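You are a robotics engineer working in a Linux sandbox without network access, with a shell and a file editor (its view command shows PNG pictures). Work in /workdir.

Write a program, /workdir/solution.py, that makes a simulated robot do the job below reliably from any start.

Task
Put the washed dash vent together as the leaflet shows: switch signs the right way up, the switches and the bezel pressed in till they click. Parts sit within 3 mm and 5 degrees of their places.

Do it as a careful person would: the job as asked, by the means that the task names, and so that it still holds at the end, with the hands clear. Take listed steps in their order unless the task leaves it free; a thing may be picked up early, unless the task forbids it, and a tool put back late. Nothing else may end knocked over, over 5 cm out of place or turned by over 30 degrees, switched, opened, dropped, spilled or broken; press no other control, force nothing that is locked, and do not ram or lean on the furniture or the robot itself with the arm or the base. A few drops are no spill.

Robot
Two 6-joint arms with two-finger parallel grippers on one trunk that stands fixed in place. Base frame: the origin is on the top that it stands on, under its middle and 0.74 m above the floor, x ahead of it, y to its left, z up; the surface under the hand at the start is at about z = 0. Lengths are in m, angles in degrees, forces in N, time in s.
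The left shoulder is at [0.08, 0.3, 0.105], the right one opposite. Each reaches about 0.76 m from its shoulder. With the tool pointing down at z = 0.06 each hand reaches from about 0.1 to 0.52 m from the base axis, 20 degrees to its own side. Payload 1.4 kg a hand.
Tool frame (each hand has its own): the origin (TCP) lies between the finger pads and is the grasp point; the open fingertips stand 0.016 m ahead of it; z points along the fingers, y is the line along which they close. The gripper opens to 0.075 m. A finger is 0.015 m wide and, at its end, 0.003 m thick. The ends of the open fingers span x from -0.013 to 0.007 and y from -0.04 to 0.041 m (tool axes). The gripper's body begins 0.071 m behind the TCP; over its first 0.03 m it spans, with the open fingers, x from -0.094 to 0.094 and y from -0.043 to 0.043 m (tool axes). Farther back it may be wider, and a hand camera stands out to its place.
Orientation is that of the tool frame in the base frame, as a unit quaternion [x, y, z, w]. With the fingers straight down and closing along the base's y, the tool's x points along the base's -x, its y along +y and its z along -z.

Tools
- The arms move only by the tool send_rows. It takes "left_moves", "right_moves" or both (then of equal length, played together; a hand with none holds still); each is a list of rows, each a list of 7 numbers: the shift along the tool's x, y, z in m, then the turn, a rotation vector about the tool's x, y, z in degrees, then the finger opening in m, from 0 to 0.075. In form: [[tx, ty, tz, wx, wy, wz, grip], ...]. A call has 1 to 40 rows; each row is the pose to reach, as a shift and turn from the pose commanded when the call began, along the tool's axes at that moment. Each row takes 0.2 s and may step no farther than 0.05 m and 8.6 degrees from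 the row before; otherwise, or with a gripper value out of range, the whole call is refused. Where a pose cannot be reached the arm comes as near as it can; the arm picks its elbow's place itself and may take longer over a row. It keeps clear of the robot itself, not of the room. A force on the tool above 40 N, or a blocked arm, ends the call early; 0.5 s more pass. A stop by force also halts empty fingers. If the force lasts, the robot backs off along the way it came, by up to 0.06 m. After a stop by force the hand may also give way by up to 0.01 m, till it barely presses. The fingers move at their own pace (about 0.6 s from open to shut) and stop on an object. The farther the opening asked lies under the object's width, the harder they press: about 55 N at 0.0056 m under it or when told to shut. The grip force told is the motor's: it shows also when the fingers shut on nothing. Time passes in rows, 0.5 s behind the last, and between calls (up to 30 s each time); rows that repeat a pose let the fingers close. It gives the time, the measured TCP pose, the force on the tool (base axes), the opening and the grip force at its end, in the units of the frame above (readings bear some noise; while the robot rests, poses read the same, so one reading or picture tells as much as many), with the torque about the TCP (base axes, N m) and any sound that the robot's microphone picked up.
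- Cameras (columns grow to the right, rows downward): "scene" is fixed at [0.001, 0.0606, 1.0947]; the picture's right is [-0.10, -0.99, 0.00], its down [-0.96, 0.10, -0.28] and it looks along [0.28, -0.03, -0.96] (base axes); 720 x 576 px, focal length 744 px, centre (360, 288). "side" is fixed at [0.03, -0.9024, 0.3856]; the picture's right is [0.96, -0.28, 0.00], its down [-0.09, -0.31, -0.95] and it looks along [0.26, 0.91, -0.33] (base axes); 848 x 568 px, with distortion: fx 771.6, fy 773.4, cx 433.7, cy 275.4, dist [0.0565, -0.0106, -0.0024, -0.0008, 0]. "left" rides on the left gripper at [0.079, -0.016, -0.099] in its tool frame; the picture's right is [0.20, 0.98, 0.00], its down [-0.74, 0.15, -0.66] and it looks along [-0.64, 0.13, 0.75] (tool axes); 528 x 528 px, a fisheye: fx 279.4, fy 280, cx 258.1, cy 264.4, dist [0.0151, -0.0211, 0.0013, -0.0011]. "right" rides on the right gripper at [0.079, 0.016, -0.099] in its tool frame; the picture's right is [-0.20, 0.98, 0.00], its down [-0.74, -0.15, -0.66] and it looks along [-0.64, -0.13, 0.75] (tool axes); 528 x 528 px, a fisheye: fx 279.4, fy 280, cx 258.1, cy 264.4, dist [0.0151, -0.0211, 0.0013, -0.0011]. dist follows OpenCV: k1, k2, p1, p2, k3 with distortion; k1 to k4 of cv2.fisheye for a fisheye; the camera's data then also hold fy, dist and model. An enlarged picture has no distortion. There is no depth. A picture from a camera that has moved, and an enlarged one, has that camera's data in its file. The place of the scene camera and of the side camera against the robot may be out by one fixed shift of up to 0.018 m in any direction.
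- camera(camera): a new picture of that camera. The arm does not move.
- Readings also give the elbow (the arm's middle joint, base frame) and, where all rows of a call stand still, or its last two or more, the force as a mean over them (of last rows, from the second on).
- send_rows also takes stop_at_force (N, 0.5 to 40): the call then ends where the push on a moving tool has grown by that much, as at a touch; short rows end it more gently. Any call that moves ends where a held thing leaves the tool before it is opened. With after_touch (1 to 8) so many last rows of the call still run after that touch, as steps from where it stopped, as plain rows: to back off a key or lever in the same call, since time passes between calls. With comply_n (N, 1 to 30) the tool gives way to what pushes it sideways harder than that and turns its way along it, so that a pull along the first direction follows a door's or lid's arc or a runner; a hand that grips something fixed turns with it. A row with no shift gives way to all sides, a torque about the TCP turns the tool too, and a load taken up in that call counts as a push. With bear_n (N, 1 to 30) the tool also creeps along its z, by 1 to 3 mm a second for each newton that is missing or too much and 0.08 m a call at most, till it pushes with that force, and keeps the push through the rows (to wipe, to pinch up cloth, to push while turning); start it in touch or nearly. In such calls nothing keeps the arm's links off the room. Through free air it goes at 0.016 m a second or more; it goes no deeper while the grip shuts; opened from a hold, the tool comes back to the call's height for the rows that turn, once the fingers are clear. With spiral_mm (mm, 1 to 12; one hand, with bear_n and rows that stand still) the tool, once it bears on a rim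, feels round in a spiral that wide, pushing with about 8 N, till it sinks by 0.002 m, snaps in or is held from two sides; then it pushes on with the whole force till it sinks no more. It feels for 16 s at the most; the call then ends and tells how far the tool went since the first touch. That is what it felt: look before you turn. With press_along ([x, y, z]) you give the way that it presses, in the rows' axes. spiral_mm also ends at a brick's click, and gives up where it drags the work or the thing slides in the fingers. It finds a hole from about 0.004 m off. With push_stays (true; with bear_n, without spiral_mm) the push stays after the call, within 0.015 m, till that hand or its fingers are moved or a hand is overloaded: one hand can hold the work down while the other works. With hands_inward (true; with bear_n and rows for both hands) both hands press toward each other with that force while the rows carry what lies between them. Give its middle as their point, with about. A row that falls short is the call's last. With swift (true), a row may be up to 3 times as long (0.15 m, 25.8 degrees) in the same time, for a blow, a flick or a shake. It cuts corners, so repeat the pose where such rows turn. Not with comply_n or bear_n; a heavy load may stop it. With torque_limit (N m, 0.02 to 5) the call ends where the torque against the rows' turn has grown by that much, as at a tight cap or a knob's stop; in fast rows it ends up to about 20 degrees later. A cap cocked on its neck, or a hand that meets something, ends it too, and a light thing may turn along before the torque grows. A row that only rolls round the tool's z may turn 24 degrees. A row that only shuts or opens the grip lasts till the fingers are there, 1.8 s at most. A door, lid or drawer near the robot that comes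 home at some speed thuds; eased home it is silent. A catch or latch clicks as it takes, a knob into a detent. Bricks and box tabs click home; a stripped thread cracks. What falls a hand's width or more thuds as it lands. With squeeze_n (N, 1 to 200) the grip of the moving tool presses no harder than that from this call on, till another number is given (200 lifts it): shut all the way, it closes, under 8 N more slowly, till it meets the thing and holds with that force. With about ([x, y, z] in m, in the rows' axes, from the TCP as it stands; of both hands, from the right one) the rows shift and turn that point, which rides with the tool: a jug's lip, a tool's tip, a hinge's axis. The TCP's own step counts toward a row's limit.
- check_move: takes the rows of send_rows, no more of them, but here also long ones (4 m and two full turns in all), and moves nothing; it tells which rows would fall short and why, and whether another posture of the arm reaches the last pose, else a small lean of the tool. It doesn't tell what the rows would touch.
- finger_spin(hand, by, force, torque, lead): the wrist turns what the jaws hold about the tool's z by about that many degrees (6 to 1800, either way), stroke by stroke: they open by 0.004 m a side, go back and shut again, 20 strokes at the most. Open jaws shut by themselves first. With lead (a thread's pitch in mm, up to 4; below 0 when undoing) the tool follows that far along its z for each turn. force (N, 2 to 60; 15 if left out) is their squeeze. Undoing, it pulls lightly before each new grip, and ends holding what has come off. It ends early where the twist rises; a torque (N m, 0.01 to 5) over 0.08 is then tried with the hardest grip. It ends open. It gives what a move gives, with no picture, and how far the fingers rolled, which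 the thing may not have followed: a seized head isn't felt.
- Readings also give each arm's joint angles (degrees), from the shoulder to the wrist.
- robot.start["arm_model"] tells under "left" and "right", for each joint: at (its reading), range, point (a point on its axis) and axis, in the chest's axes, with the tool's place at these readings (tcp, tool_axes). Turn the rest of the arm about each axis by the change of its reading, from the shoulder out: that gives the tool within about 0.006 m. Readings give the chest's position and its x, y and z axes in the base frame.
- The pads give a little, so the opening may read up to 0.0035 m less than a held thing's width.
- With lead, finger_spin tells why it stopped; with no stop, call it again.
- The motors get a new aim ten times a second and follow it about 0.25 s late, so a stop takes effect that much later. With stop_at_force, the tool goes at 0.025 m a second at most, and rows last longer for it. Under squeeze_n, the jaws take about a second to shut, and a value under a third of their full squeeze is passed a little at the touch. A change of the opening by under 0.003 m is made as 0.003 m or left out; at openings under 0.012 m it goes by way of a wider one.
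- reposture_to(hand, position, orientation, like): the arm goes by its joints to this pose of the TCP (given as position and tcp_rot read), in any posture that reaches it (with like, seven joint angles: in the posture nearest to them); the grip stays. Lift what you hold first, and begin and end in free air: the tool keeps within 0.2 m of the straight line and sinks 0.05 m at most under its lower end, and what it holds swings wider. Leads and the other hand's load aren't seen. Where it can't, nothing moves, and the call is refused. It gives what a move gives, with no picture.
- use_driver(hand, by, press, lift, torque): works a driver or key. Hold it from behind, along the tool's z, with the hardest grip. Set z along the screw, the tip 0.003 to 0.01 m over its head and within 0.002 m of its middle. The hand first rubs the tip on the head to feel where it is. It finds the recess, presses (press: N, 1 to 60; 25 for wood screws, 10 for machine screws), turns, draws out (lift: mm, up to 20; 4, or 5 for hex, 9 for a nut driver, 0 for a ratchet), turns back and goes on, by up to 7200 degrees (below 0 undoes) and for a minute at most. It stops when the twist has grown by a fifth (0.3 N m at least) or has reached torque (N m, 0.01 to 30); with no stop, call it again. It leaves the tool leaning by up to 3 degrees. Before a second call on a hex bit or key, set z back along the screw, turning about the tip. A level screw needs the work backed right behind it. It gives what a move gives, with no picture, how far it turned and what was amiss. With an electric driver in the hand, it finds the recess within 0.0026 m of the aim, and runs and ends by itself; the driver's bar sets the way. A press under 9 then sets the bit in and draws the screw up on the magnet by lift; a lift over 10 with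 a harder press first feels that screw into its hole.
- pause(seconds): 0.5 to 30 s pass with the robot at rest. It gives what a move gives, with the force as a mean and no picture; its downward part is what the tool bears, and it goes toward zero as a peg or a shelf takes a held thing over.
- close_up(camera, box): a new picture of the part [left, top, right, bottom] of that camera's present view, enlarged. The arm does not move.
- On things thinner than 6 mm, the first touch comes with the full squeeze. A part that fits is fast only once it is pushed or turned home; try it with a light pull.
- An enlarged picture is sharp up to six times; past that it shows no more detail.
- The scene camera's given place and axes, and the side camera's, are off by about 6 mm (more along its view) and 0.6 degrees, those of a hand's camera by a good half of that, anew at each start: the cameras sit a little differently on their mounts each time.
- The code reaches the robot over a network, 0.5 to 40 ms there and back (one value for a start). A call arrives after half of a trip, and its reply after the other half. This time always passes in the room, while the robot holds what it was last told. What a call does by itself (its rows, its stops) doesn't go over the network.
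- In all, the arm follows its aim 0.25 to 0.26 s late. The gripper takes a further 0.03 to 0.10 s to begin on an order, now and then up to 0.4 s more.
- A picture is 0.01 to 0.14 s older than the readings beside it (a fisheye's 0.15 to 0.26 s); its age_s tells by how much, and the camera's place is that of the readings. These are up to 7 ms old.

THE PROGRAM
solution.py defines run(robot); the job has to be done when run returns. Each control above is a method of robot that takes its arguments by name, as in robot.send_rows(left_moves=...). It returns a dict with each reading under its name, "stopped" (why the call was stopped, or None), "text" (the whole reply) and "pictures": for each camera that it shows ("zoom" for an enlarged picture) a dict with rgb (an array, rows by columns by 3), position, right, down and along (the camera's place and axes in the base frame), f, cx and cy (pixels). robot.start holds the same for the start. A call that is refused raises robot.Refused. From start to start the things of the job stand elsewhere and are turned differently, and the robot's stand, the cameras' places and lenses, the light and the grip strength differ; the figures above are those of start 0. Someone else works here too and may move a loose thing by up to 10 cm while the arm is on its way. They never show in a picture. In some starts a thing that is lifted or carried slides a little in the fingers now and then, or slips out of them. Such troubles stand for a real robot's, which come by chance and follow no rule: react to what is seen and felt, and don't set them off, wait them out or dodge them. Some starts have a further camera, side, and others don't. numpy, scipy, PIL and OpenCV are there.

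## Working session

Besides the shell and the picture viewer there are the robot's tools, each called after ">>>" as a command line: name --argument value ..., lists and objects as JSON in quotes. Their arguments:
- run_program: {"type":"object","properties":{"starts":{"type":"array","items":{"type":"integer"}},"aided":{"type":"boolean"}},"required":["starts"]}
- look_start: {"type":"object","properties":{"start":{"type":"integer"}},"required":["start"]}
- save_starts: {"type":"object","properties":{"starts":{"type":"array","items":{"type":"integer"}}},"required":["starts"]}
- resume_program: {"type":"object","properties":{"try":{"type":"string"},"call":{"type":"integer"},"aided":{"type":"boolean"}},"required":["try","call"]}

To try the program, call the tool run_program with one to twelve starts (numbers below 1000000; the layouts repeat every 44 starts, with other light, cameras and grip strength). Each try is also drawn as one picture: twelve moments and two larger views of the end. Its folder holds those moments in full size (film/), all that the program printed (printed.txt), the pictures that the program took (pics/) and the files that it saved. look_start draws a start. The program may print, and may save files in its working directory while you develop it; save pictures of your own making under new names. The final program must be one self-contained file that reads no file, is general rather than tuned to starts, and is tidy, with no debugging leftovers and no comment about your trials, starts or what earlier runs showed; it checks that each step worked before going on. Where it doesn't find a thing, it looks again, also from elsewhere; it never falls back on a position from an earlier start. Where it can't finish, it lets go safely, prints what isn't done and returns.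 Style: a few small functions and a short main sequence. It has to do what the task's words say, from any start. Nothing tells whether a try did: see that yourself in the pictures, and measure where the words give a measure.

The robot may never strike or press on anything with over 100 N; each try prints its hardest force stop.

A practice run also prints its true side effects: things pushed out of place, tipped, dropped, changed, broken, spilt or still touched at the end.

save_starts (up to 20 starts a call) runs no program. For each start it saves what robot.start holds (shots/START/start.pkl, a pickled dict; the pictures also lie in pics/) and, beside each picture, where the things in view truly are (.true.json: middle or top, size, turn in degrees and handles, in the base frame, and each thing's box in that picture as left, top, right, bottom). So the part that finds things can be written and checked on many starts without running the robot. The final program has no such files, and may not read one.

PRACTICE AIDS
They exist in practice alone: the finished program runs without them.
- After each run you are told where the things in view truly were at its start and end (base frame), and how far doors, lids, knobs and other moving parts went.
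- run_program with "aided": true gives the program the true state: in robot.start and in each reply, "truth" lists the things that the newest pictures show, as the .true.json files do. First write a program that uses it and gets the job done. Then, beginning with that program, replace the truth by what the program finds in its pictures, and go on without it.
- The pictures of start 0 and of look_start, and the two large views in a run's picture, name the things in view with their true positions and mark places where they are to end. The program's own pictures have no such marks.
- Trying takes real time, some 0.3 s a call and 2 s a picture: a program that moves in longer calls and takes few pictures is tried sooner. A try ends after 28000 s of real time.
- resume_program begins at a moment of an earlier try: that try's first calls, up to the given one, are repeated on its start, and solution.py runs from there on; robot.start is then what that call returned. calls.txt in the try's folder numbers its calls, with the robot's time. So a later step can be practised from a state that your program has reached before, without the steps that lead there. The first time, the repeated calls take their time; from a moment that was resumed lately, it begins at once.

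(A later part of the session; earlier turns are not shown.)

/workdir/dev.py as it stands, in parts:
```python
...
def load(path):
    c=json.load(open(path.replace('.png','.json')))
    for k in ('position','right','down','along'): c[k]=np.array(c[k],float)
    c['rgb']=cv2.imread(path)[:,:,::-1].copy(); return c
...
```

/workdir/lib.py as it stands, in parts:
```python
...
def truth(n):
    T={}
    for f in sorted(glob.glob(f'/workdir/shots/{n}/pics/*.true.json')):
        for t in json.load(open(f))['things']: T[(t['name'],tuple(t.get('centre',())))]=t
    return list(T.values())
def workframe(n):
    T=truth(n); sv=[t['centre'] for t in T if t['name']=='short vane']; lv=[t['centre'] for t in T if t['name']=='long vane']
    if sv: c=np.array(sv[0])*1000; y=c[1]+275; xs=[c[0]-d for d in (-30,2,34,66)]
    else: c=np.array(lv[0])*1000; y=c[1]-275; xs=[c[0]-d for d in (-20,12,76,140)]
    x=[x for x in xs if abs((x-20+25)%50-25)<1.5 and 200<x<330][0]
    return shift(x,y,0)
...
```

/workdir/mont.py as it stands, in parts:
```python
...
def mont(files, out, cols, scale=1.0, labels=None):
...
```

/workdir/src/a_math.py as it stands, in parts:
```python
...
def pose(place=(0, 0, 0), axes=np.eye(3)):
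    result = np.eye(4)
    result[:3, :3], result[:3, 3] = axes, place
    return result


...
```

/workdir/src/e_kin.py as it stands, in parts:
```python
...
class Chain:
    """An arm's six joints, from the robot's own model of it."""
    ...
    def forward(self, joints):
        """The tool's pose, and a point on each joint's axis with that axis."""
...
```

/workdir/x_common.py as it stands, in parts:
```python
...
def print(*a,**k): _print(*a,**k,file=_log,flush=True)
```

```bash
cd /workdir; cat src/f_arm.py src/g_ground.py x_common.py x_v3.py lib.py build.py
```

```text
# ---------------------------------------------------------------- an arm

BAND = np.array([0.33, 0.65, 0.68, 0.45, 0.33, 0.42])       # how far friction lets each joint rest from its aim
SHAKE = np.array([0.6, 1.0, -1.1, 0.8, 0.5, 0.8])           # a swing that frees each joint
PLAY = np.array([0.35, 0.1, 0.1, 0.1, 0.2, 0.2])            # the share of that lag that the link adds to its motor's
LOCAL = np.array([0.15, 0.12, 0.15, 0.2, 0.2, 0.25])        # joint errors that hold only near one posture


class Arm:
    """One arm. It learns how its true poses in the work frame differ from its readings.

    errors holds the base's and the tool's offsets, the joints' offsets, their give under weight, and local errors.
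    """

    def __init__(self, robot, side):
        start = robot.start
        self.robot, self.side = robot, side
        self.chain = Chain(start["arm_model"][side],
                           pose(np.array(start["chest position"]) * 1000, np.array(start["chest axes"]).T))
        self.read(start)
        self.aim, self.grip, self.base = self.joints.copy(), self.opening, np.eye(4)
        self.wide = Picture(start["pictures"][side])
        self.mount = inv(self.chain.forward(self.joints)[0]) @ self.wide.pose
        self.mount[:3, 3] = 79, np.copysign(16.3, self.mount[1, 3]), -99.8
        self.errors = np.r_[np.zeros(18), 0, 0.05, 0.1, 0.8, 0.6, 0, np.zeros(6)]
        self.doubt = np.diag(np.square(np.r_[20, 20, 4, 0.6, 0.6, 1, 2, 2, 2, 0.4, 0.4, 0.4, 1, 1, 1, 1.5, 1.5, 2.5,
                                             0.01, 0.1, 0.15, 0.3, 0.3, 0.01, LOCAL]))

    def read(self, reply):
        joints = np.array(reply[self.side + "_joint angles"])[self.chain.used]
        told = pose(np.array(reply[self.side + "_position"]) * 1000,
                    Rotation.from_quat(reply[self.side + "_tcp_rot"]).as_matrix())
        tool, slopes = self.chain.slopes(joints)
        self.joints = joints + np.linalg.solve(slopes.T @ slopes + 1.5 * np.eye(6), slopes.T @ gap(tool, told))
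        self.opening = reply[self.side + "_opening"] * 1000
        self.force = np.array(reply.get(self.side + "_mean force", reply[self.side + "_ft_force"]))

    def bend(self, joints, errors):
        return errors[12:18] + errors[18:24] * self.chain.loads(joints) + errors[24:]

    def tool_at(self, joints, errors=None):
        errors = self.errors if errors is None else errors
        chain = self.chain.forward(joints + self.bend(joints, errors))[0]
        return twist(errors[:6]) @ self.base @ chain @ twist(errors[6:12])

    def links(self):
        return self.joints - PLAY * np.clip(self.aim - self.joints, -2 * BAND, 2 * BAND)

    def tool(self):
        return self.tool_at(self.links())

    def eye(self):
        return self.tool() @ self.mount

    def solve(self, goal, near=None):
        """The joint readings at which the tool truly has that pose, or None."""
        goal = inv(twist(self.errors[:6]) @ self.base) @ goal @ inv(twist(self.errors[6:12]))
        joints = self.chain.solve(goal, self.joints if near is None else near)
        return None if joints is None else joints - self.bend(joints - self.bend(joints, self.errors), self.errors)

    def eye_slopes(self):
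        """How the work frame, as the camera sees it, moves with each of the errors."""
        links, back = self.links(), inv(self.eye())
        return np.array([gap(back, inv(self.tool_at(links, self.errors + 0.01 * step) @ self.mount))
                         for step in np.eye(len(self.errors))]).T / 0.01

    def doubt_at(self, frame):
        """The covariance of where the camera should see a pose of the work frame."""
        slopes = carry(frame) @ self.eye_slopes()
        return slopes @ self.doubt @ slopes.T

    def learn(self, fit):
        """Takes in a fit of the fixtures."""
        slopes = self.eye_slopes()
        self.doubt = inv(inv(self.doubt) + slopes.T @ fit.knowledge @ slopes)
        self.errors = self.errors + self.doubt @ slopes.T @ fit.knowledge @ gap(inv(self.eye()), fit.frame)

    def look(self, points=None, masked=True):
        """A picture of the hand's camera: the whole view, or enlarged round these points of the work frame."""
        if points is None:
            picture = Picture(self.robot.camera(camera=self.side)["pictures"][self.side])
        else:
            picture = enlarged(self.robot, self.side, self.wide, place(inv(self.eye()), points))
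        for corners in fingers(self.opening) + [palm(self.opening)] if masked else ():
            picture.block(place(inv(self.mount), corners), 0.8)
        return picture

    def find_mount(self):
        """Finds where the camera sits on the hand, from where it sees the fingers."""
        outline = Shape(*map(Block, fingers(self.opening)))
        outline.sharp[:] = False
        outline.one[outline.points[:, 2] < -49] = outline.two[outline.points[:, 2] < -49] = 0
        picture = self.look(place(self.tool(), box(10, self.opening + 30, (-40, 25))), masked=False)
        doubt = carry(inv(self.mount)) @ spread(3, 3, 3, 0.25, 0.25, 0.25) @ carry(inv(self.mount)).T
        fit = search_edges(picture, outline, [inv(self.mount)], 45, doubt, scale=2, tries=3)
        if fit.support > 0.6:
            self.mount = inv(fit.frame)
        return fit.support > 0.6

    def send(self, path, **options):
        """Runs the aim through these joint angles and tells why it stopped, if it did."""
        before = self.joints
        for first in range(0, len(path), 40):
            start = self.chain.forward(self.aim)[0]
            steps = [gap(start, self.chain.forward(joints)[0]) for joints in path[first:first + 40]]
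            rows = [[*map(float, step / (1000, 1000, 1000, 1, 1, 1)), self.grip / 1000] for step in steps]
            self.reply = self.robot.send_rows(**{self.side + "_moves": rows}, **options)
            self.read(self.reply)
            self.aim = self.joints.copy() if self.reply["stopped"] else np.array(path[first:first + 40][-1])
            if self.reply["stopped"]:
                break
        kept = np.exp(-0.01 - norm(self.joints - before) / 60)
        scale = np.r_[np.ones(24), np.full(6, kept)]
        self.errors, self.doubt = self.errors * scale, self.doubt * np.outer(scale, scale)
        self.doubt[24:, 24:] += np.diag(LOCAL ** 2 * (1 - kept ** 2))
        return self.reply["stopped"]

    def spaced(self, stops, speed=1.0):
        """Rows from the present aim through these joint angles, none longer than the robot allows."""
        path = [self.aim]
        for stop in stops:
            start = path[-1]
            slopes = [self.chain.slopes(start + (stop - start) * part)[1] @ (stop - start) for part in (0, 0.5, 1)]
            count = int(max(max(norm(s[:3]) / 42, norm(s[3:]) / 7.5) for s in slopes) / speed) + 1
            path += [start + (stop - start) * (i + 1) / count for i in range(count)]
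        return path[1:]

    def travel(self, stops, speed=1.0):
        stopped = self.send(self.spaced(stops, speed))
        self.aim = np.clip(self.aim, self.joints - 1.5 * BAND, self.joints + 1.5 * BAND)
        return stopped

    def set_grip(self, opening, **options):
        self.grip = float(np.clip(opening, 0, 75))
        self.send([self.aim], **options)

    def line(self, goal, step=6.0):
        """Joint angles along the straight way to a pose, or None where it is out of reach."""
        start, path = self.tool(), [self.joints]
        way = gap(start, goal)
        count = int(max(norm(way[:3]), 2 * norm(way[3:])) / step) + 1
        for i in range(count):
            path.append(self.solve(start @ twist(way * (i + 1) / count), path[-1]))
            if self.chain.room(path[-1]) < 0.3:
                return None
        return np.array(path[1:])

    def glide(self, goal, step=6.0, **options):
        """Goes straight to a pose, with each joint's aim ahead by what its friction takes."""
        path = self.line(goal, step)
        if path is None:
            return "out of reach"
        lead = BAND * np.clip((path - self.joints) / 0.25, -1, 1)
        return self.send(self.spaced(path + lead), **options)

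    def settle(self, goal):
        """Comes to rest at a near pose with a dying swing, which friction can't hold short of it."""
        joints = self.solve(goal)
        for _ in range(2):
            sizes = np.linspace(1.3, 0.3, 12) * (-1) ** np.arange(12)
            self.send(self.spaced([joints + SHAKE * size for size in sizes] + [joints]))
            self.aim = self.joints.copy()
            if np.abs(gap(goal, self.tool())).max() < 1.5:
                break

# ---------------------------------------------------------------- keeping clear

class Ground:
    """The height of what stands on the table, in cells of 1 mm."""

    LOW, SIZE = np.array([-450, -900]), np.array([1000, 1800])

    def __init__(self, items):
        self.heights, self.widened = np.zeros(self.SIZE[::-1], np.int16), {}
        solids = [(solid, frame, place(frame, solid.corners)) for shape, frame in items for solid in shape.solids]
        for solid, frame, corners in sorted(solids, key=lambda item: item[2][:, 2].max()):
            rings = [self.cell(place(frame, ring)) for ring in solid.rings] or [cv2.convexHull(self.cell(corners))]
            cv2.fillPoly(self.heights, rings, int(round(corners[:, 2].max())))

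    def cell(self, points):
        return np.clip(np.round(points[:, :2] - self.LOW), 0, self.SIZE - 1).astype(np.int32)

    def clearance(self, points, beside):
        """How far the points are above all that is within that many mm beside them."""
        if beside not in self.widened:
            disc = cv2.getStructuringElement(cv2.MORPH_ELLIPSE if beside < 4 else cv2.MORPH_RECT, (2 * beside + 1,) * 2)
            self.widened[beside] = cv2.dilate(self.heights, disc)
        column, row = self.cell(points).T
        return (points[:, 2] - self.widened[beside][row, column]).min()
import pickle, os, time
np.set_printoptions(precision=2, suppress=True, linewidth=170)
START=int(os.getcwd().split('start')[-1].split('_')[0])
def pointing(x,y,z,yaw): return shift(x,y,z)@turn(z=yaw)@turn(y=180)
def grasp(at,flip,pitch): return shift(*at)@turn(z=flip)@turn(y=180)@turn(y=pitch)@shift(z=-PINCH)
def find_work(pic):
    guesses=[inv(pic.pose)@shift(x,y,0) for x in (220,300) for y in range(-200,201,80)]
    return search_edges(pic,FIXTURES,guesses,0.065*pic.focal[0],spread(100,100,15,1,1,3),scale=2,tries=6)
def locate(arm):
    pic=arm.look(); below=shift(*arm.tool()[:2,3]); D=arm.doubt_at(np.eye(4)); Db=arm.doubt_at(below); g=inv(arm.eye())
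    yaw=np.sqrt(Db[5,5]); gs=[g@below@turn(z=a*yaw)@inv(below) for a in ((-1.6,-.8,0,.8,1.6) if yaw>1 else (0,))]
    f=search_edges(pic,FIXTURES,gs,max(8,6*np.sqrt(Db[0,0]+Db[1,1])),4*D+spread(1,1,1,.05,.05,.05),scale=2,tries=3 if yaw>1 else 1)
    before=arm.tool()
    if f.support>0.5: arm.learn(f)
    print('locate %.2f'%f.support,f.count,gap(before,arm.tool()),'sd',np.sqrt(np.diag(Db)))
def setup(robot):
    pic=Picture(robot.start['pictures']['scene']); W=pic.pose@find_work(pic).frame; W=shift(*W[:2,3])@turn(z=heading(W))
    arms={s:Arm(robot,s) for s in ('left','right')}
    for a in arms.values(): a.base=inv(W)
    return arms
def sight(arm,shape,frame,doubt,reach=40,others=(),pic=None,scale=2):
    pic=pic or arm.look(place(frame,shape.corners*1.25)); e=inv(arm.eye())
    f=search_edges(pic,shape,[e@frame],reach,doubt+4*arm.doubt_at(frame),[(s,e@w) for s,w in others],scale=scale,tries=3)
    return arm.eye()@f.frame,f.support
def held(arm,shape,inhand,goal,tag=''):
    T=arm.tool()@inhand; pic=arm.look(place(goal,box(120,70,(-20,20))))
    f=search_edges(pic,shape,[inv(arm.mount)@inhand],8,spread(1,.5,1,1,.5,.7),scale=2,tries=1)
    h=fit_edges(pic,HOUSING,inv(arm.eye()),4*arm.doubt_at(np.eye(4))+spread(.5,.5,.5,.05,.05,.05),[(shape,f.frame)],(12,6,3,2))
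    b=arm.tool()
    if h.support>.5: arm.learn(h)
    rel=gap(goal,inv(h.frame)@f.frame)
    print('  %-8s'%tag,'part %.2f house %.2f'%(f.support,h.support),'rel',rel,'slid',gap(inhand,arm.mount@f.frame),'F',arm.force,'dz %.1f'%(arm.tool()[2,3]-arm.tool_at(arm.aim)[2,3]),'learn',gap(b,arm.tool())[:3])
    return arm.mount@f.frame,rel
_log=open('log.txt','w'); _print=print
def print(*a,**k): _print(*a,**k,file=_log,flush=True)
def run(robot):
    rng=np.random.default_rng(START)
    arms=setup(robot); R,L=arms['right'],arms['left']
    q=L.joints.copy(); q[0]=-80; L.travel([q])
    R.grip=40; R.travel([R.solve(pointing(0,-250,140,0))]); print('mount',R.find_mount(),R.mount[:3,3]); locate(R)
    x,y=2,-48
    P=shift(x,-275,27)@turn(z=90); G=shift(0,y,80)     # G: tabs resting on the top
    g=grasp((0,0,-5.5),0,-15)
    R.grip=20; R.travel([R.solve(shift(z=100)@P@g)]); R.glide(shift(z=30)@P@g,15); locate(R)
    P,s=sight(R,SHORT_VANE,P,spread(1,1,.5,3,.5,.5)); P=shift(*P[:3,3])@turn(z=90)
    R.settle(shift(z=25)@P@g); print(R.glide(P@g),gap(P@g,R.tool())); R.set_grip(0)
    in0=inv(R.tool())@P; R.glide(shift(z=25)@P@g); R.glide(shift(z=100)@P@g,20)
    R.travel([R.solve(shift(z=45)@G@g)]); locate(R)
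    for n in range(18):
        mode=n%3; off=twist((0,rng.normal(0,.8),0,0,0,rng.normal(0,.3)))
        at=lambda y,z,w=0: G@off@shift(0,y,z)@turn(z=w)@inv(inhand)
        inhand=in0; R.settle(at(0,22)); print('mode',mode)
        inhand,rel=held(R,SHORT_VANE,in0,G,'hover')
        for k in range(4):
            R.glide(at(0,1),4); inhand,rel=held(R,SHORT_VANE,in0,G,'near')
            if rel[2]<5: break
            R.glide(at(0,17),4)
        if mode==0:
            ps=[]
            for a in (0,1.5,3,4,2.5,1,-.5,-2,-3,-4,-2.5,-1,.5): ps+=[at(a,2),at(a,-9),at(a,-9)]
            R.send([R.solve(p) for p in ps]); inhand,rel=held(R,SHORT_VANE,in0,G,'RESULT0')
        if mode==1:
            R.glide(at(0,0),4)
            T=R.chain.forward(R.aim)[0]; d=T[:3,:3].T@[0,0,-1]
            R.reply=robot.send_rows(right_moves=[[0,0,0,0,0,0,0]]*3,bear_n=5,spiral_mm=3,press_along=[float(v) for v in d]); R.read(R.reply); R.aim=R.joints.copy()
            print(R.reply['stopped'],R.reply['text'].split('left_position')[0],R.reply['text'].split('chest axes')[1][60:]); inhand,rel=held(R,SHORT_VANE,in0,G,'RESULT1')
        if mode==2:
            R.glide(at(0,0),4); R.set_grip(12); T=R.tool()
            P,s=sight(R,SHORT_VANE,G,spread(1,2,2,3,2,1),10); print('  free %.2f'%s,gap(G,P))
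            ps=[at(a,0) for a in (2,4,5.5,7,8.5,10,6,0,-4,-5.5,-7,-8.5,-10,-5,0)]
            R.send([R.solve(p) for p in ps])
            pic=R.look(place(G,box(120,70,(-40,0))))
            (P1,s1),(P2,s2)=[sight(R,SHORT_VANE,F,spread(1,2,1,3,1,1),10,[(HOUSING,np.eye(4))],pic) for F in (G,shift(0,y,42.5))]
            print('  RESULT2 top %.2f'%s1,gap(G,P1),'seat %.2f'%s2,gap(G,P2)); P=P1 if s1>s2 else shift(0,y,42.5)
            R.glide(P@g,4); R.set_grip(0); in0=inv(R.tool())@P; in0=inv(g)@shift(*gap(inv(g),in0)[:3]*(1,0,1)); print('  opening',R.opening)
        T=R.tool(); R.glide(shift(z=at(0,22)[2,3]-T[2,3])@T,5)
import glob, json, os, pickle, sys, time
for _f in sorted(glob.glob('/workdir/src/*.py')):
    exec(compile(open(_f).read(), _f, 'exec'))
from mont import mont
np.set_printoptions(precision=2, suppress=True, linewidth=170)
def loadpic(path):
    c=json.load(open(path.replace('.png','.json')))
    c['rgb']=cv2.imread(path)[:,:,::-1].copy(); return Picture(c)
def draw(pic, items, others=(), scale=1, gain=1.0, crop=None):
    im=cv2.resize(np.clip(pic.rgb[:,:,::-1]*float(gain),0,255).astype(np.uint8),None,fx=scale,fy=scale,interpolation=cv2.INTER_CUBIC)
    cols=[(0,255,0),(255,0,255),(0,255,255),(255,255,0),(0,0,255)]
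    for k,(shape,frame) in enumerate(items):
        seen,px,n=pic.edges_of(shape,frame,others,most=3000)
        for u in (px+0.5)*scale-0.5:
            cv2.circle(im,(int(round(u[0]*16)),int(round(u[1]*16))),8,cols[k%5],-1,cv2.LINE_AA,4)
    if crop: im=im[int(crop[1]*scale):int(crop[3]*scale),int(crop[0]*scale):int(crop[2]*scale)]
    return im
def calib(make, par, free, views, spread=(30,30,30,5,5,5), rounds=3, verbose=True):
    """views: list of [picture, frame, others]; make(par)->Shape. Optimises poses and the free parameters."""
    from scipy.spatial import cKDTree
    par=dict(par)
    for rd in range(rounds):
        shape=make(par); shapes=[make({**par,k:par[k]+0.05}) for k in free]
        H=np.eye(len(free))*1e-2; b=np.zeros(len(free)); sup=[]
        for v in views:
            pic,frame,others=v
            f=fit_edges(pic,shape,frame,np.diag(np.square(spread)*1.),others,(4,2,2)); v[1]=frame=f.frame; sup.append(f.support)
            seen,px,n=pic.edges_of(shape,frame,others,most=3000)
            off,st=pic.crossings(px,n,4); w0=(2.0 if rd<rounds-2 else 1.0)
            vo=st*np.exp(-.5*(off/w0)**2); be=np.arange(len(vo)),vo.argmax(1); w=vo[be]; e=off[be]
            P=shape.points[seen]
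            Jp=np.array([((pic.project(place(frame@twist(0.01*s),P))-px)*n).sum(1) for s in np.eye(6)]).T/0.01
            Jg=[]
            for s2 in shapes:
                feat=lambda s,i=slice(None): np.c_[s.points[i],3*np.abs(s.along[i]),3*(s.one[i]+s.two[i])]
                _,j=cKDTree(feat(s2)).query(feat(shape,seen))
                d=s2.points[j]-P; d-=(d*s2.along[j]).sum(1)[:,None]*s2.along[j]
                d[norm(d,axis=1)>0.2]=0
                Jg.append(((pic.project(place(frame,P+d))-px)*n).sum(1)/0.05)
            Jg=np.array(Jg).T
            A=Jp.T@(Jp*w[:,None])+np.diag(1/np.square(spread)); B=Jp.T@(Jg*w[:,None])
            H+=Jg.T@(Jg*w[:,None])-B.T@np.linalg.solve(A,B); b+=Jg.T@(w*e)-B.T@np.linalg.solve(A,Jp.T@(w*e))
        d=np.linalg.solve(H,b)
        for k,x in zip(free,d): par[k]+=x
    if verbose:
        print('support',np.round(sup,2)); print(', '.join('%s=%.2f(%.2f)'%(k,par[k],s) for k,s in zip(free,np.sqrt(np.diag(inv(H))))))
    return par
def plot(series, w=420, h=260, title=''):
    """series: list of (x,y) arrays"""
    im=np.full((h,w,3),255,np.uint8); X=np.concatenate([np.ravel(s[0]) for s in series]); Y=np.concatenate([np.ravel(s[1]) for s in series])
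    x0,x1,y0,y1=X.min(),X.max()+1e-9,Y.min(),Y.max()+1e-9; cols=[(200,0,0),(0,0,220),(0,150,0),(150,0,150),(0,150,200),(100,100,100)]
    f=lambda x,y:(int(35+(x-x0)/(x1-x0)*(w-45)),int(h-20-(y-y0)/(y1-y0)*(h-40)))
    for t in np.linspace(0,1,5):
        cv2.line(im,f(x0,y0+t*(y1-y0)),f(x1,y0+t*(y1-y0)),(220,220,220)); cv2.putText(im,'%.2f'%(y0+t*(y1-y0)),(0,f(x0,y0+t*(y1-y0))[1]),0,0.33,(0,0,0))
        cv2.line(im,f(x0+t*(x1-x0),y0),f(x0+t*(x1-x0),y1),(220,220,220)); cv2.putText(im,'%.2f'%(x0+t*(x1-x0)),(f(x0+t*(x1-x0),y0)[0]-20,h-5),0,0.33,(0,0,0))
    for k,(x,y) in enumerate(series):
        p=[f(a,b) for a,b in zip(x,y)]; cv2.polylines(im,[np.array(p)],False,cols[k%6],1,cv2.LINE_AA)
        for u in p: cv2.circle(im,u,2,cols[k%6],-1)
    cv2.putText(im,title,(60,12),0,0.4,(0,0,0)); return im
def truth(n):
    T={}
    for f in sorted(glob.glob(f'/workdir/shots/{n}/pics/*.true.json')):
        for t in json.load(open(f))['things']: T[(t['name'],tuple(t.get('centre',())))]=t
    return list(T.values())
def workframe(n):
    T=truth(n); sv=[t['centre'] for t in T if t['name']=='short vane']; lv=[t['centre'] for t in T if t['name']=='long vane']
    if sv: c=np.array(sv[0])*1000; y=c[1]+275; xs=[c[0]-d for d in (-30,2,34,66)]
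    else: c=np.array(lv[0])*1000; y=c[1]-275; xs=[c[0]-d for d in (-20,12,76,140)]
    x=[x for x in xs if abs((x-20+25)%50-25)<1.5 and 200<x<330][0]
    return shift(x,y,0)
def rect(pic,F,a,b,res=0.2,gain=1.5,grid=10):
    """picture on the plane z=0 of frame F (in camera frame); a,b ranges along x,y"""
    A,B=np.meshgrid(np.arange(*a,res),np.arange(*b,res)); u=pic.project(place(F,np.dstack([A,B,0*A]))).astype(np.float32)
    im=np.clip(cv2.remap(pic.rgb[:,:,::-1].copy(),u[...,0],u[...,1],cv2.INTER_CUBIC)*gain,0,255).astype(np.uint8); o=im.copy()
    for t in range(-400,400,grid):
        k=int(round((t-a[0])/res))
        if 0<=k<im.shape[1]: o[:,k]=(0,0,255) if t==0 else (255,150,0); cv2.putText(im,str(t),(k-12,28),0,.35,(0,160,0))
        k=int(round((t-b[0])/res))
        if 0<=k<im.shape[0]: o[k]=(0,0,255) if t==0 else (255,150,0); cv2.putText(im,str(t),(0,k),0,.35,(0,160,0))
    return cv2.addWeighted(im,0.7,o,0.3,0)
import sys,glob
parts=[f for f in sorted(glob.glob('/workdir/src/*.py'))]
txt='\n'.join(open(f).read().rstrip('\n')+'\n' for f in parts)
for extra in sys.argv[1:]: txt+='\n\n'+open(extra).read()
open('/workdir/solution.py','w').write(txt)
print(len(txt.splitlines()),'lines')
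```

View /workdir/start0/pics/000_scene.png

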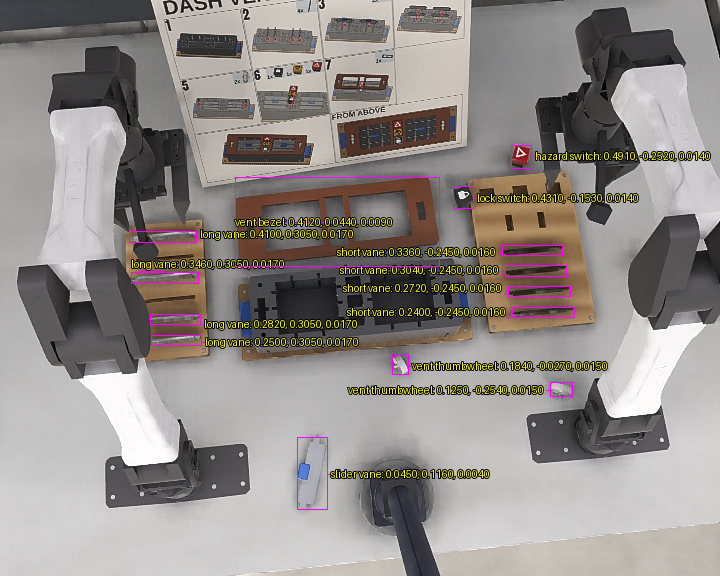

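```bash
cd /workdir; cat > t20.py <<'E'
from lib import *
for n in range(20):
    W=workframe(n); print('start',n,'W',W[:2,3])
    T=truth(n)
    s=''
    for t in T:
        if t['name'] in('short vane','long vane'): continue
        c=np.array(t.get('centre',t.get('top',[0,0,0])))*1000
        print('   ',t['name'],np.round(c),{k:v for k,v in t.items() if k not in('name','centre','box','size')} if n<2 else (t.get('turn'),t.get('tilt')))
    if n>=1: break
print(json.load(open(glob.glob('shots/0/pics/*scene.true.json')[0])).keys())
E
python t20.py; cat mont.py
```

```text
start 0 W [270.  30.]
    slider vane [ 45. 116.   4.] {'yaw': 163.0, 'tilt': 83, 'foot_top_z': [-0.002, 0.01]}
    slider vane [512. 361.   4.] {'yaw': -80.0, 'tilt': 83, 'foot_top_z': [-0.002, 0.01]}
    vent thumbwheel [184. -27.  15.] {'yaw': -65.0, 'tilt': 0, 'foot_top_z': [0.0, 0.03]}
    vent thumbwheel [ 125. -254.   15.] {'yaw': -21.0, 'tilt': 0, 'foot_top_z': [0.0, 0.03]}
    hazard switch [ 491. -252.   14.] {'yaw': 159.0, 'tilt': 0, 'foot_top_z': [0.0, 0.028]}
    demister switch [ 302. -417.   14.] {'yaw': 41.0, 'tilt': 0, 'foot_top_z': [0.0, 0.028]}
    lock switch [ 431. -153.   14.] {'yaw': -171.0, 'tilt': 0, 'foot_top_z': [0.0, 0.028]}
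    vent bezel [412.  44.   9.] {'yaw': -89.0, 'tilt': 0, 'foot_top_z': [0.0, 0.017]}
start 1 W [270.  30.]
    slider vane [484. 371.   4.] {'yaw': -5.0, 'tilt': 83, 'foot_top_z': [-0.002, 0.01]}
    slider vane [494. 300.   4.] {'yaw': 34.0, 'tilt': 83, 'foot_top_z': [-0.002, 0.01]}
    vent thumbwheel [ 553. -334.   15.] {'yaw': -55.0, 'tilt': 0, 'foot_top_z': [0.0, 0.03]}
    vent thumbwheel [ 424. -417.   15.] {'yaw': 134.0, 'tilt': 0, 'foot_top_z': [0.0, 0.03]}
    hazard switch [ 530. -247.   14.] {'yaw': 131.0, 'tilt': 0, 'foot_top_z': [0.0, 0.028]}
    demister switch [ 422. -345.   14.] {'yaw': -143.0, 'tilt': 0, 'foot_top_z': [0.0, 0.028]}
    lock switch [ 520. -138.   14.] {'yaw': -95.0, 'tilt': 0, 'foot_top_z': [0.0, 0.028]}
    vent bezel [446.  55.   9.] {'yaw': -83.0, 'tilt': 0, 'foot_top_z': [0.0, 0.017]}
dict_keys(['time_s', 'things'])
import sys, cv2, numpy as np
def mont(files, out, cols, scale=1.0, labels=None):
    ims=[cv2.imread(f) if isinstance(f,str) else f for f in files]
    ims=[cv2.resize(i,None,fx=scale,fy=scale,interpolation=cv2.INTER_AREA if scale<1 else cv2.INTER_CUBIC) for i in ims]
    h=max(i.shape[0] for i in ims); w=max(i.shape[1] for i in ims)
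    rows=(len(ims)+cols-1)//cols
    M=np.zeros((rows*h,cols*w,3),np.uint8)
    for k,i in enumerate(ims):
        r,c=divmod(k,cols)
        M[r*h:r*h+i.shape[0],c*w:c*w+i.shape[1]]=i
        lab=labels[k] if labels else (files[k][-24:] if isinstance(files[k],str) else str(k))
        cv2.putText(M,lab,(c*w+3,r*h+14),cv2.FONT_HERSHEY_SIMPLEX,0.45,(0,255,255),1)
    cv2.imwrite(out,M)
if __name__=='__main__':
    mont(sys.argv[4:],sys.argv[1],int(sys.argv[2]),float(sys.argv[3]))
```

>>> save_starts --starts '[20,21,22,23,24,25,26,27,28,29,30,31,32,33]'

```text
shots/20: start.pkl, pics/000_scene.true.json, pics/000_right.true.json, pics/000_left.true.json, pics/000_side.true.json
shots/21: start.pkl, pics/000_scene.true.json, pics/000_right.true.json, pics/000_left.true.json, pics/000_side.true.json
shots/22: start.pkl, pics/000_scene.true.json, pics/000_right.true.json, pics/000_left.true.json, pics/000_side.true.json
shots/23: start.pkl, pics/000_scene.true.json, pics/000_right.true.json, pics/000_left.true.json, pics/000_side.true.json
shots/24: start.pkl, pics/000_scene.true.json, pics/000_right.true.json, pics/000_left.true.json, pics/000_side.true.json
shots/25: start.pkl, pics/000_scene.true.json, pics/000_right.true.json, pics/000_left.true.json, pics/000_side.true.json
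shots/26: start.pkl, pics/000_scene.true.json, pics/000_right.true.json, pics/000_left.true.json, pics/000_side.true.json
shots/27: start.pkl, pics/000_scene.true.json, pics/000_right.true.json, pics/000_left.true.json, pics/000_side.true.json
shots/28: start.pkl, pics/000_scene.true.json, pics/000_right.true.json, pics/000_left.true.json, pics/000_side.true.json
shots/29: start.pkl, pics/000_scene.true.json, pics/000_right.true.json, pics/000_left.true.json, pics/000_side.true.json
shots/30: start.pkl, pics/000_scene.true.json, pics/000_right.true.json, pics/000_left.true.json, pics/000_side.true.json
shots/31: start.pkl, pics/000_scene.true.json, pics/000_right.true.json, pics/000_left.true.json, pics/000_side.true.json
shots/32: start.pkl, pics/000_scene.true.json, pics/000_right.true.json, pics/000_left.true.json, pics/000_side.true.json
shots/33: start.pkl, pics/000_scene.true.json, pics/000_right.true.json, pics/000_left.true.json, pics/000_side.true.json
```

```bash
cd /workdir; cat > t20.py <<'E'
from lib import *
for n in range(34):
    try: W=workframe(n)
    except Exception as e: W=np.zeros((4,4))
    T=truth(n)
    s='%2d W(%d,%d) '%(n,*W[:2,3])
    for t in T:
        c=np.array(t.get('centre',t.get('top',[0,0,0])))*1000
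        if t['name'] in('short vane','long vane') and t['tilt']==0: continue
        s+=' %s(%d,%d%s y%d%s)'%({'slider vane':'SL','vent thumbwheel':'W','hazard switch':'H','demister switch':'D','lock switch':'L','vent bezel':'B'}.get(t['name'],t['name']),c[0],c[1],'' if round(c[2]) in (4,14,15,9,8) else ',z%d'%c[2],t['yaw'],' t%d'%t['tilt'] if t['tilt'] else '')
    print(s)
mont(['shots/%d/pics/000_scene.png'%n for n in range(20,32)],'v/a.png',4,0.66)
E
python t20.py
```

```text
 0 W(270,30)  SL(45,116 y163 t83) SL(512,361 y-80 t83) W(184,-27 y-65) W(125,-254 y-21) H(491,-252 y159) D(302,-417 y41) L(431,-153 y-171) B(412,44 y-89)
 1 W(270,30)  SL(484,371 y-5 t83) SL(494,300 y34 t83) W(553,-334 y-55) W(424,-417 y134) H(530,-247 y131) D(422,-345 y-143) L(520,-138 y-95) B(446,55 y-83)
 2 W(220,-120)  SL(447,211 y-20 t83) SL(416,101 y49 t83) W(441,-308 y-135) W(483,-192 y-2) H(385,-395,z16 y-90) D(549,-448 y-73) L(547,-358 y25) B(370,-120 y-90)
 3 W(270,-120)  SL(117,-11 y-40 t83) SL(509,214 y-24 t83) W(507,-433 y148) W(137,-412 y-15) H(435,-395,z16 y-90) D(499,-523 y144) L(400,-302 y159) B(415,-96 y-95)
 4 W(270,30)  SL(339,446 y-140 t83) SL(67,131 y-96 t83) W(502,-224 y176) W(122,-196 y-155) H(601,-209 y-20) D(435,-297,z16 y-90) L(511,-127 y-178) B(424,54 y-88)
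 5 W(270,30)  SL(138,202 y-110 t83) SL(214,396 y174 t83) W(598,-304 y5) W(337,-362 y63) H(547,-220 y-17) D(513,-289 y-115) L(484,-179 y-126) B(421,18 y-97)
 6 W(270,-170)  SL(314,105,z20 y-90) SL(147,24 y116 t83) W(212,-556 y164) W(97,-461 y128) H(554,-400 y22) D(517,-524 y111) L(550,-339 y-14) B(388,-138 y85)
 7 W(270,30)  SL(484,267 y-101 t83) SL(84,168 y156 t83) W(208,-210 y-15) W(175,-117 y154 t101) H(555,-274 y19) D(631,-243 y142) L(478,-236 y-119) B(434,12 y-94)
 8 W(270,30)  SL(449,405 y121 t83) SL(147,183 y-150 t83) W(478,-279 y-68) W(215,-154,z11 y-87 t62) H(495,-157 y-62) D(569,-291 y89) L(369,-152 y82) B(408,80 y-88)
 9 W(270,30)  SL(369,196 y-30 t83) SL(378,305,z20 y-90) W(78,-52 y-19) W(143,102 y-7) H(435,-245,z16 y-90) D(477,-271 y-148) L(535,-233 y115) B(446,-12 y-94)
10 W(270,30)  SL(518,302 y-49 t83) SL(97,100 y108 t83) W(121,-172 y-50) W(71,-121 y63) H(435,-245,z16 y-90) D(240,-366 y-56) L(308,-152 y-18) B(463,70 y-92)
11 W(270,30)  SL(363,439 y76 t83) SL(378,305,z20 y-90) W(585,-249 y40) W(569,-320 y-71) H(512,-175 y67) D(435,-297,z16 y-90) L(426,-130 y119) B(428,68 y-78)
12 W(270,130)  SL(140,459 y63 t83) SL(526,221 y89 t83) W(203,53 y161 t11) W(340,27 y0) H(503,-117 y2) D(427,-242 y-74) L(420,-33 y-48) B(438,163 y-83)
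13 W(270,30)  SL(80,82 y-77 t83) SL(549,326 y118 t83) W(197,-196 y152) W(267,-393 y-14 t146) H(435,-245,z16 y-90) D(555,-305 y-94) L(508,-248 y-57) B(449,66 y-103)
14 W(270,-70)  SL(490,221 y-83 t83) SL(147,141 y-67 t83) W(196,-156 y138) W(320,-462 y-41) H(435,-345,z16 y-90) D(547,-401 y-164) L(489,-293,z11 y-110 t76) B(425,-52 y94)
15 W(270,30)  SL(157,-51 y-37 t83) SL(307,401 y146 t83) W(57,-121 y-22) W(329,-150 y-24) H(479,-214 y160) D(449,-399 y164) L(435,-193,z16 y-90) B(429,55 y-89)
16 W(220,-70)  SL(146,185,z17 y51 t1) SL(446,93 y172 t83) W(251,-251,z18 y-163 t10) W(102,-67 y-88) H(465,-317 y164) D(488,-422 y109) L(385,-293,z16 y-90) B(411,-103 y-83)
17 W(270,-120)  SL(105,24 y-100 t83) SL(502,125 y75 t83) W(86,-122 y11) W(180,-217 y-157) H(521,-402 y38) D(589,-433 y94) L(569,-333 y21) B(430,-135 y-85)
18 W(270,30)  SL(274,220 y3 t83) SL(451,280 y89 t83) W(120,-91 y-71) W(526,-220 y-73) H(435,-245,z16 y-90) D(578,-292 y-13) L(577,-225 y111) B(430,15 y-82)
19 W(270,30)  SL(396,217 y0 t83) SL(68,134 y74 t83) W(385,-220,z19 y-90) W(286,-373 y-5) H(565,-216 y-154) D(540,-275 y176) L(513,-193 y-145) B(428,24 y-95)
20 W(270,-70)  SL(136,131,z16 y30) SL(486,143 y-155 t83) W(388,-245 y-18 t34) W(202,-360 y99) H(496,-339 y-109) D(468,-521 y-166) L(505,-254 y127) B(434,-66 y-89)
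21 W(270,30)  SL(252,405 y-28 t83) SL(180,135,z6 y-122 t94) W(105,-122 y160) W(497,-51 y132) H(505,-169 y148) D(305,-405 y9) L(358,-152 y-104) B(405,34 y-91)
22 W(270,30)  SL(491,312 y89 t83) SL(68,132 y-45 t83) W(161,-211 y-155) W(507,-170 y-88) H(487,-264 y50) D(388,-423 y-129) L(456,-150 y34) B(443,44 y-84)
23 W(270,-70)  SL(509,130 y-95 t83) SL(253,289 y165 t83) W(126,-248 y85) W(135,-196 y109) H(550,-362 y121) D(640,-381 y103) L(477,-288 y-21) B(427,-97 y-93)
24 W(270,30)  SL(106,66 y97 t83) SL(482,231 y35 t83) W(331,-378 y-101) W(160,-46 y-77) H(486,-191 y-137) D(594,-346 y-93) L(435,-193,z16 y-90) B(432,9 y-98)
25 W(270,-170)  SL(131,20,z16 y117) SL(353,245 y-123 t83) W(120,-454 y83) W(543,-420 y22) H(492,-312 y-168) D(445,-584 y57) L(545,-341 y-163) B(415,-128 y-92)
26 W(270,30)  SL(46,148 y50 t83) SL(489,302 y-86 t83) W(449,-344 y-115) W(88,-118 y-177) H(597,-154 y-2) D(394,-372 y92) L(435,-193,z16 y-90) B(434,44 y-81)
27 W(270,30)  SL(257,429 y16 t83) SL(129,155 y117 t83) W(442,-342 y-13) W(142,-39 y-166) H(435,-245,z16 y-90) D(530,-315 y-35) L(484,-143 y25) B(416,50 y-102)
28 W(270,30)  SL(123,62 y91 t83) SL(112,171 y33 t83) W(136,-21 y75) W(205,-316 y-43) H(608,-255 y-147) D(583,-324 y-126) L(543,-268 y36) B(408,52 y-93)
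29 W(270,30)  SL(144,-10 y-29 t83) SL(37,111 y30 t83) W(427,-340 y139) W(207,-157 y102) H(435,-245,z16 y-90) D(501,-252 y121) L(497,-147 y-148) B(434,61 y-98)
30 W(270,30)  SL(207,214,z7 y12 t69) SL(206,419 y-17 t83) W(190,-355 y-102) W(139,-153 y80) H(536,-207 y-117) D(585,-192 y-118) L(392,-132 y77) B(411,68 y-91)
31 W(270,-170)  SL(377,223 y25 t83) SL(154,55 y-156 t83) W(349,-593 y113) W(96,-519 y-118) H(585,-344 y112) D(640,-381 y-85) L(531,-382 y52) B(414,-188 y-88)
32 W(270,130)  SL(92,459 y-96 t83) SL(478,470 y-140 t83) W(186,215 y111) W(534,-210 y5) H(619,-190 y-75) D(382,-309 y103) L(522,-120 y135) B(430,133 y-88)
33 W(270,30)  SL(184,26 y69 t83) SL(515,299 y-143 t83) W(339,-386 y-26) W(131,-214 y40) H(435,-245,z16 y-90) D(582,-264 y168) L(511,-87 y26) B(416,50 y-88)
```

View /workdir/v/a.png

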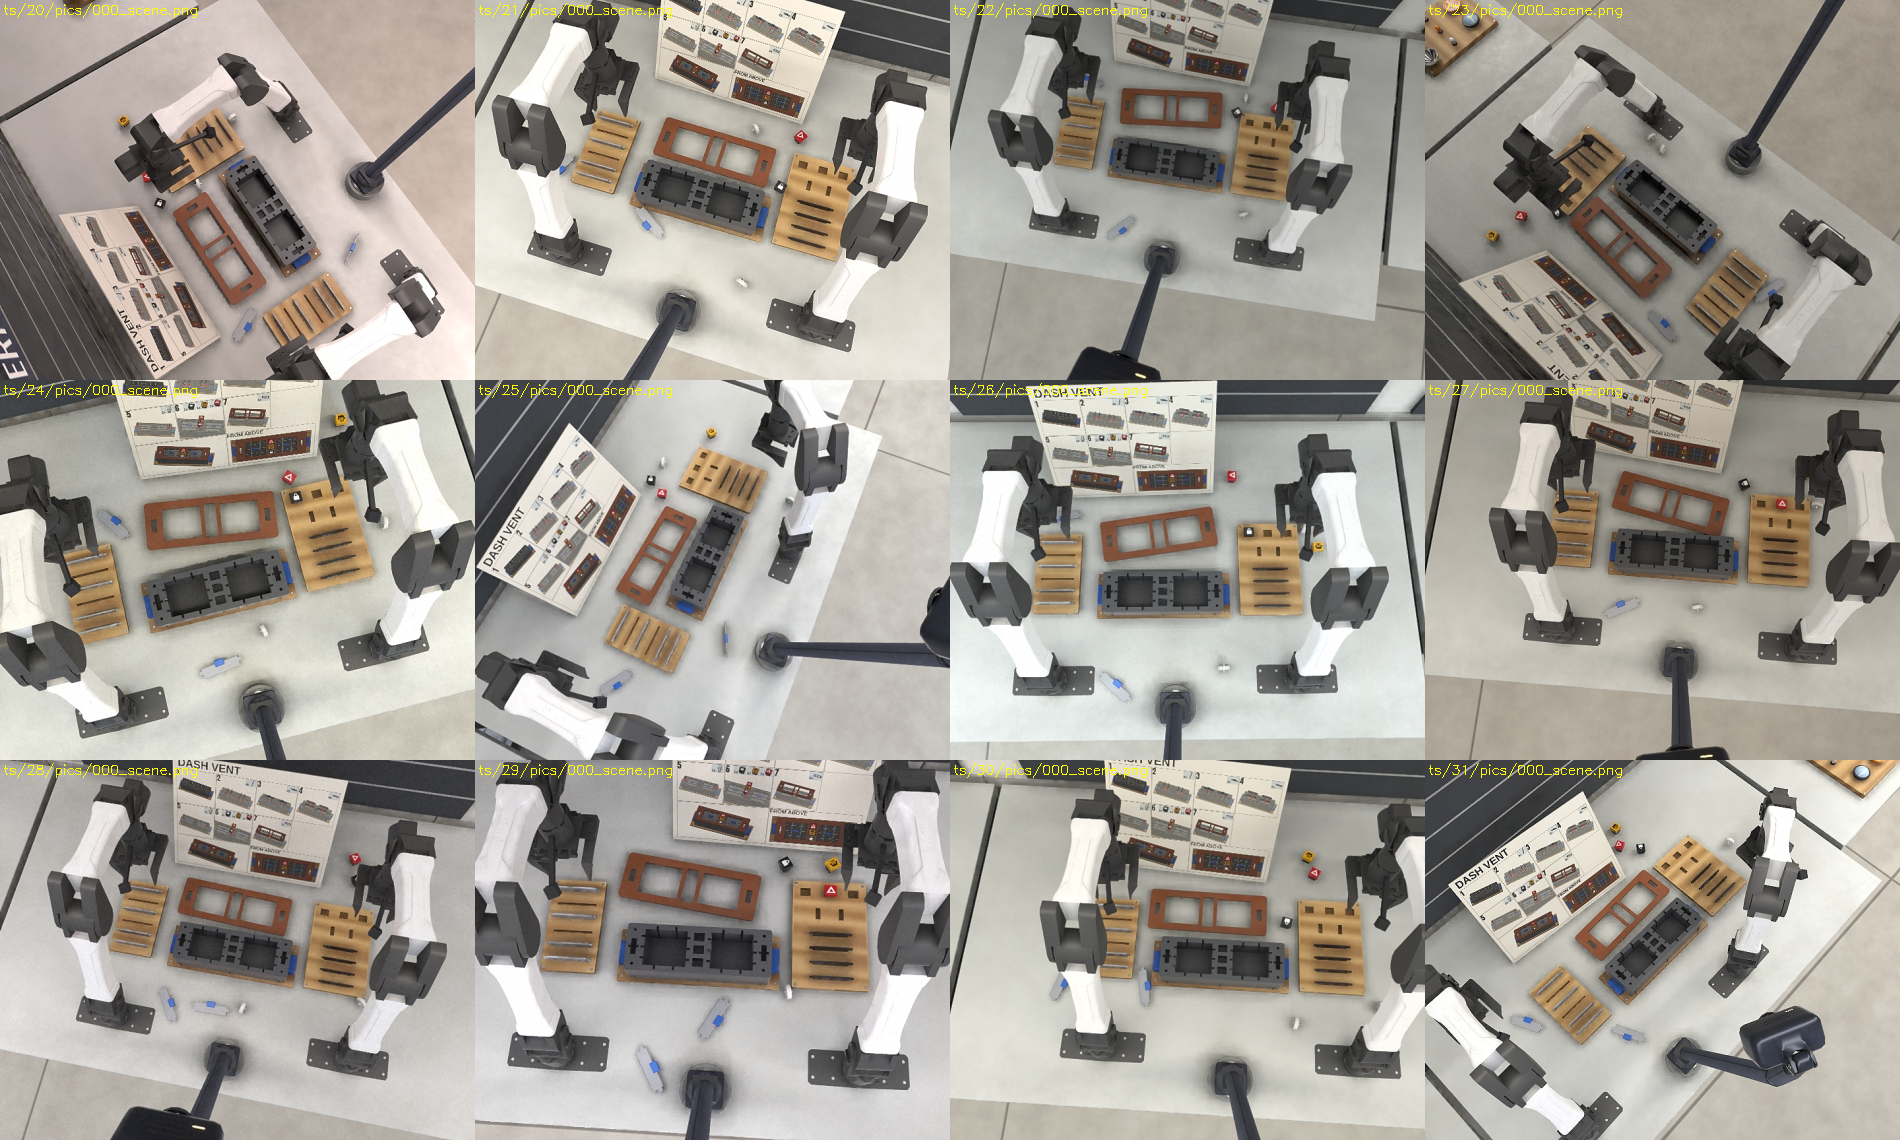

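```bash
cd /workdir; cat > t20.py <<'E'
from lib import *
np.set_printoptions(precision=3, suppress=True, linewidth=170)
for n in (0,6,25):
    s=pickle.load(open(f'shots/{n}/start.pkl','rb'))
    for side in ('left','right'):
        c=Chain(s['arm_model'][side],pose(np.array(s['chest position'])*1000,np.array(s['chest axes']).T))
        tool,p,a=c.forward(np.zeros(6))
        print(n,side,'at',c.at); 
        if side=='left' and n==0: print(c.limits.T)
        if n==0 or side=='right': print(np.c_[p,a]); print(tool[:3])
E
python t20.py
```

```text
0 left at [ 0.5  24.79 75.2  80.46 89.6   0.49]
[[-148.  -88.    2.  -88.    2. -118.]
 [ 173.  118.  175.   88.  178.  118.]]
[[ 60.1   299.9    64.1     0.      0.     -1.   ]
 [ 80.101 299.875 105.     -0.      1.      0.   ]
 [ 80.099 299.827 369.03   -0.      1.     -0.   ]
 [ 20.086 299.884 614.042  -0.      1.     -0.   ]
 [-19.399 299.913 688.134  -1.     -0.      0.   ]
 [ 20.128 264.704 688.136  -0.      1.      0.   ]]
[[  1.      0.      0.     64.103]
 [  0.     -0.     -1.    133.652]
 [ -0.      1.     -0.    688.038]]
0 right at [ 0.45 25.35 73.64 81.86 89.64 -0.14]
[[  60.1   -300.1     64.1      0.       0.       1.   ]
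 [  80.101 -300.057  105.       0.       1.       0.   ]
 [  80.068 -300.038  369.007    0.       1.       0.   ]
 [  20.04  -300.096  614.044    0.       1.       0.   ]
 [ -19.464 -300.094  688.067    1.      -0.       0.   ]
 [  20.02  -264.807  688.078    0.       1.      -0.   ]]
[[   1.       0.       0.      64.089]
 [  -0.      -0.       1.    -133.841]
 [   0.      -1.      -0.     688.036]]
6 left at [ 0.45 24.8  77.94 77.61 89.61  0.54]
6 right at [-58.75   1.77 103.11  74.77  90.45 -58.59]
[[  60.    -300.      64.2      0.       0.       1.   ]
 [  80.014 -299.98   105.1     -0.       1.       0.   ]
 [  79.937 -299.969  369.124   -0.       1.       0.   ]
 [  19.902 -299.918  614.15    -0.       1.       0.   ]
 [ -19.623 -299.965  688.193    1.       0.       0.   ]
 [  19.836 -264.707  688.203    0.       1.       0.   ]]
[[   1.       0.       0.      63.865]
 [  -0.       0.       1.    -133.743]
 [   0.      -1.       0.     688.212]]
25 left at [ 0.49 24.76 75.29 80.45 89.66  0.56]
25 right at [-55.57   2.45 102.36  75.    90.1  -55.45]
[[  59.9   -300.1     64.3      0.       0.       1.   ]
 [  79.898 -300.109  105.2      0.       1.       0.   ]
 [  79.901 -300.088  369.241    0.       1.       0.   ]
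 [  19.885 -300.057  614.227    0.       1.      -0.   ]
 [ -19.589 -300.123  688.259    1.      -0.      -0.   ]
 [  19.861 -264.853  688.274    0.       1.       0.   ]]
[[   1.       0.       0.      63.813]
 [  -0.       0.       1.    -133.77 ]
 [   0.      -1.       0.     688.296]]
```

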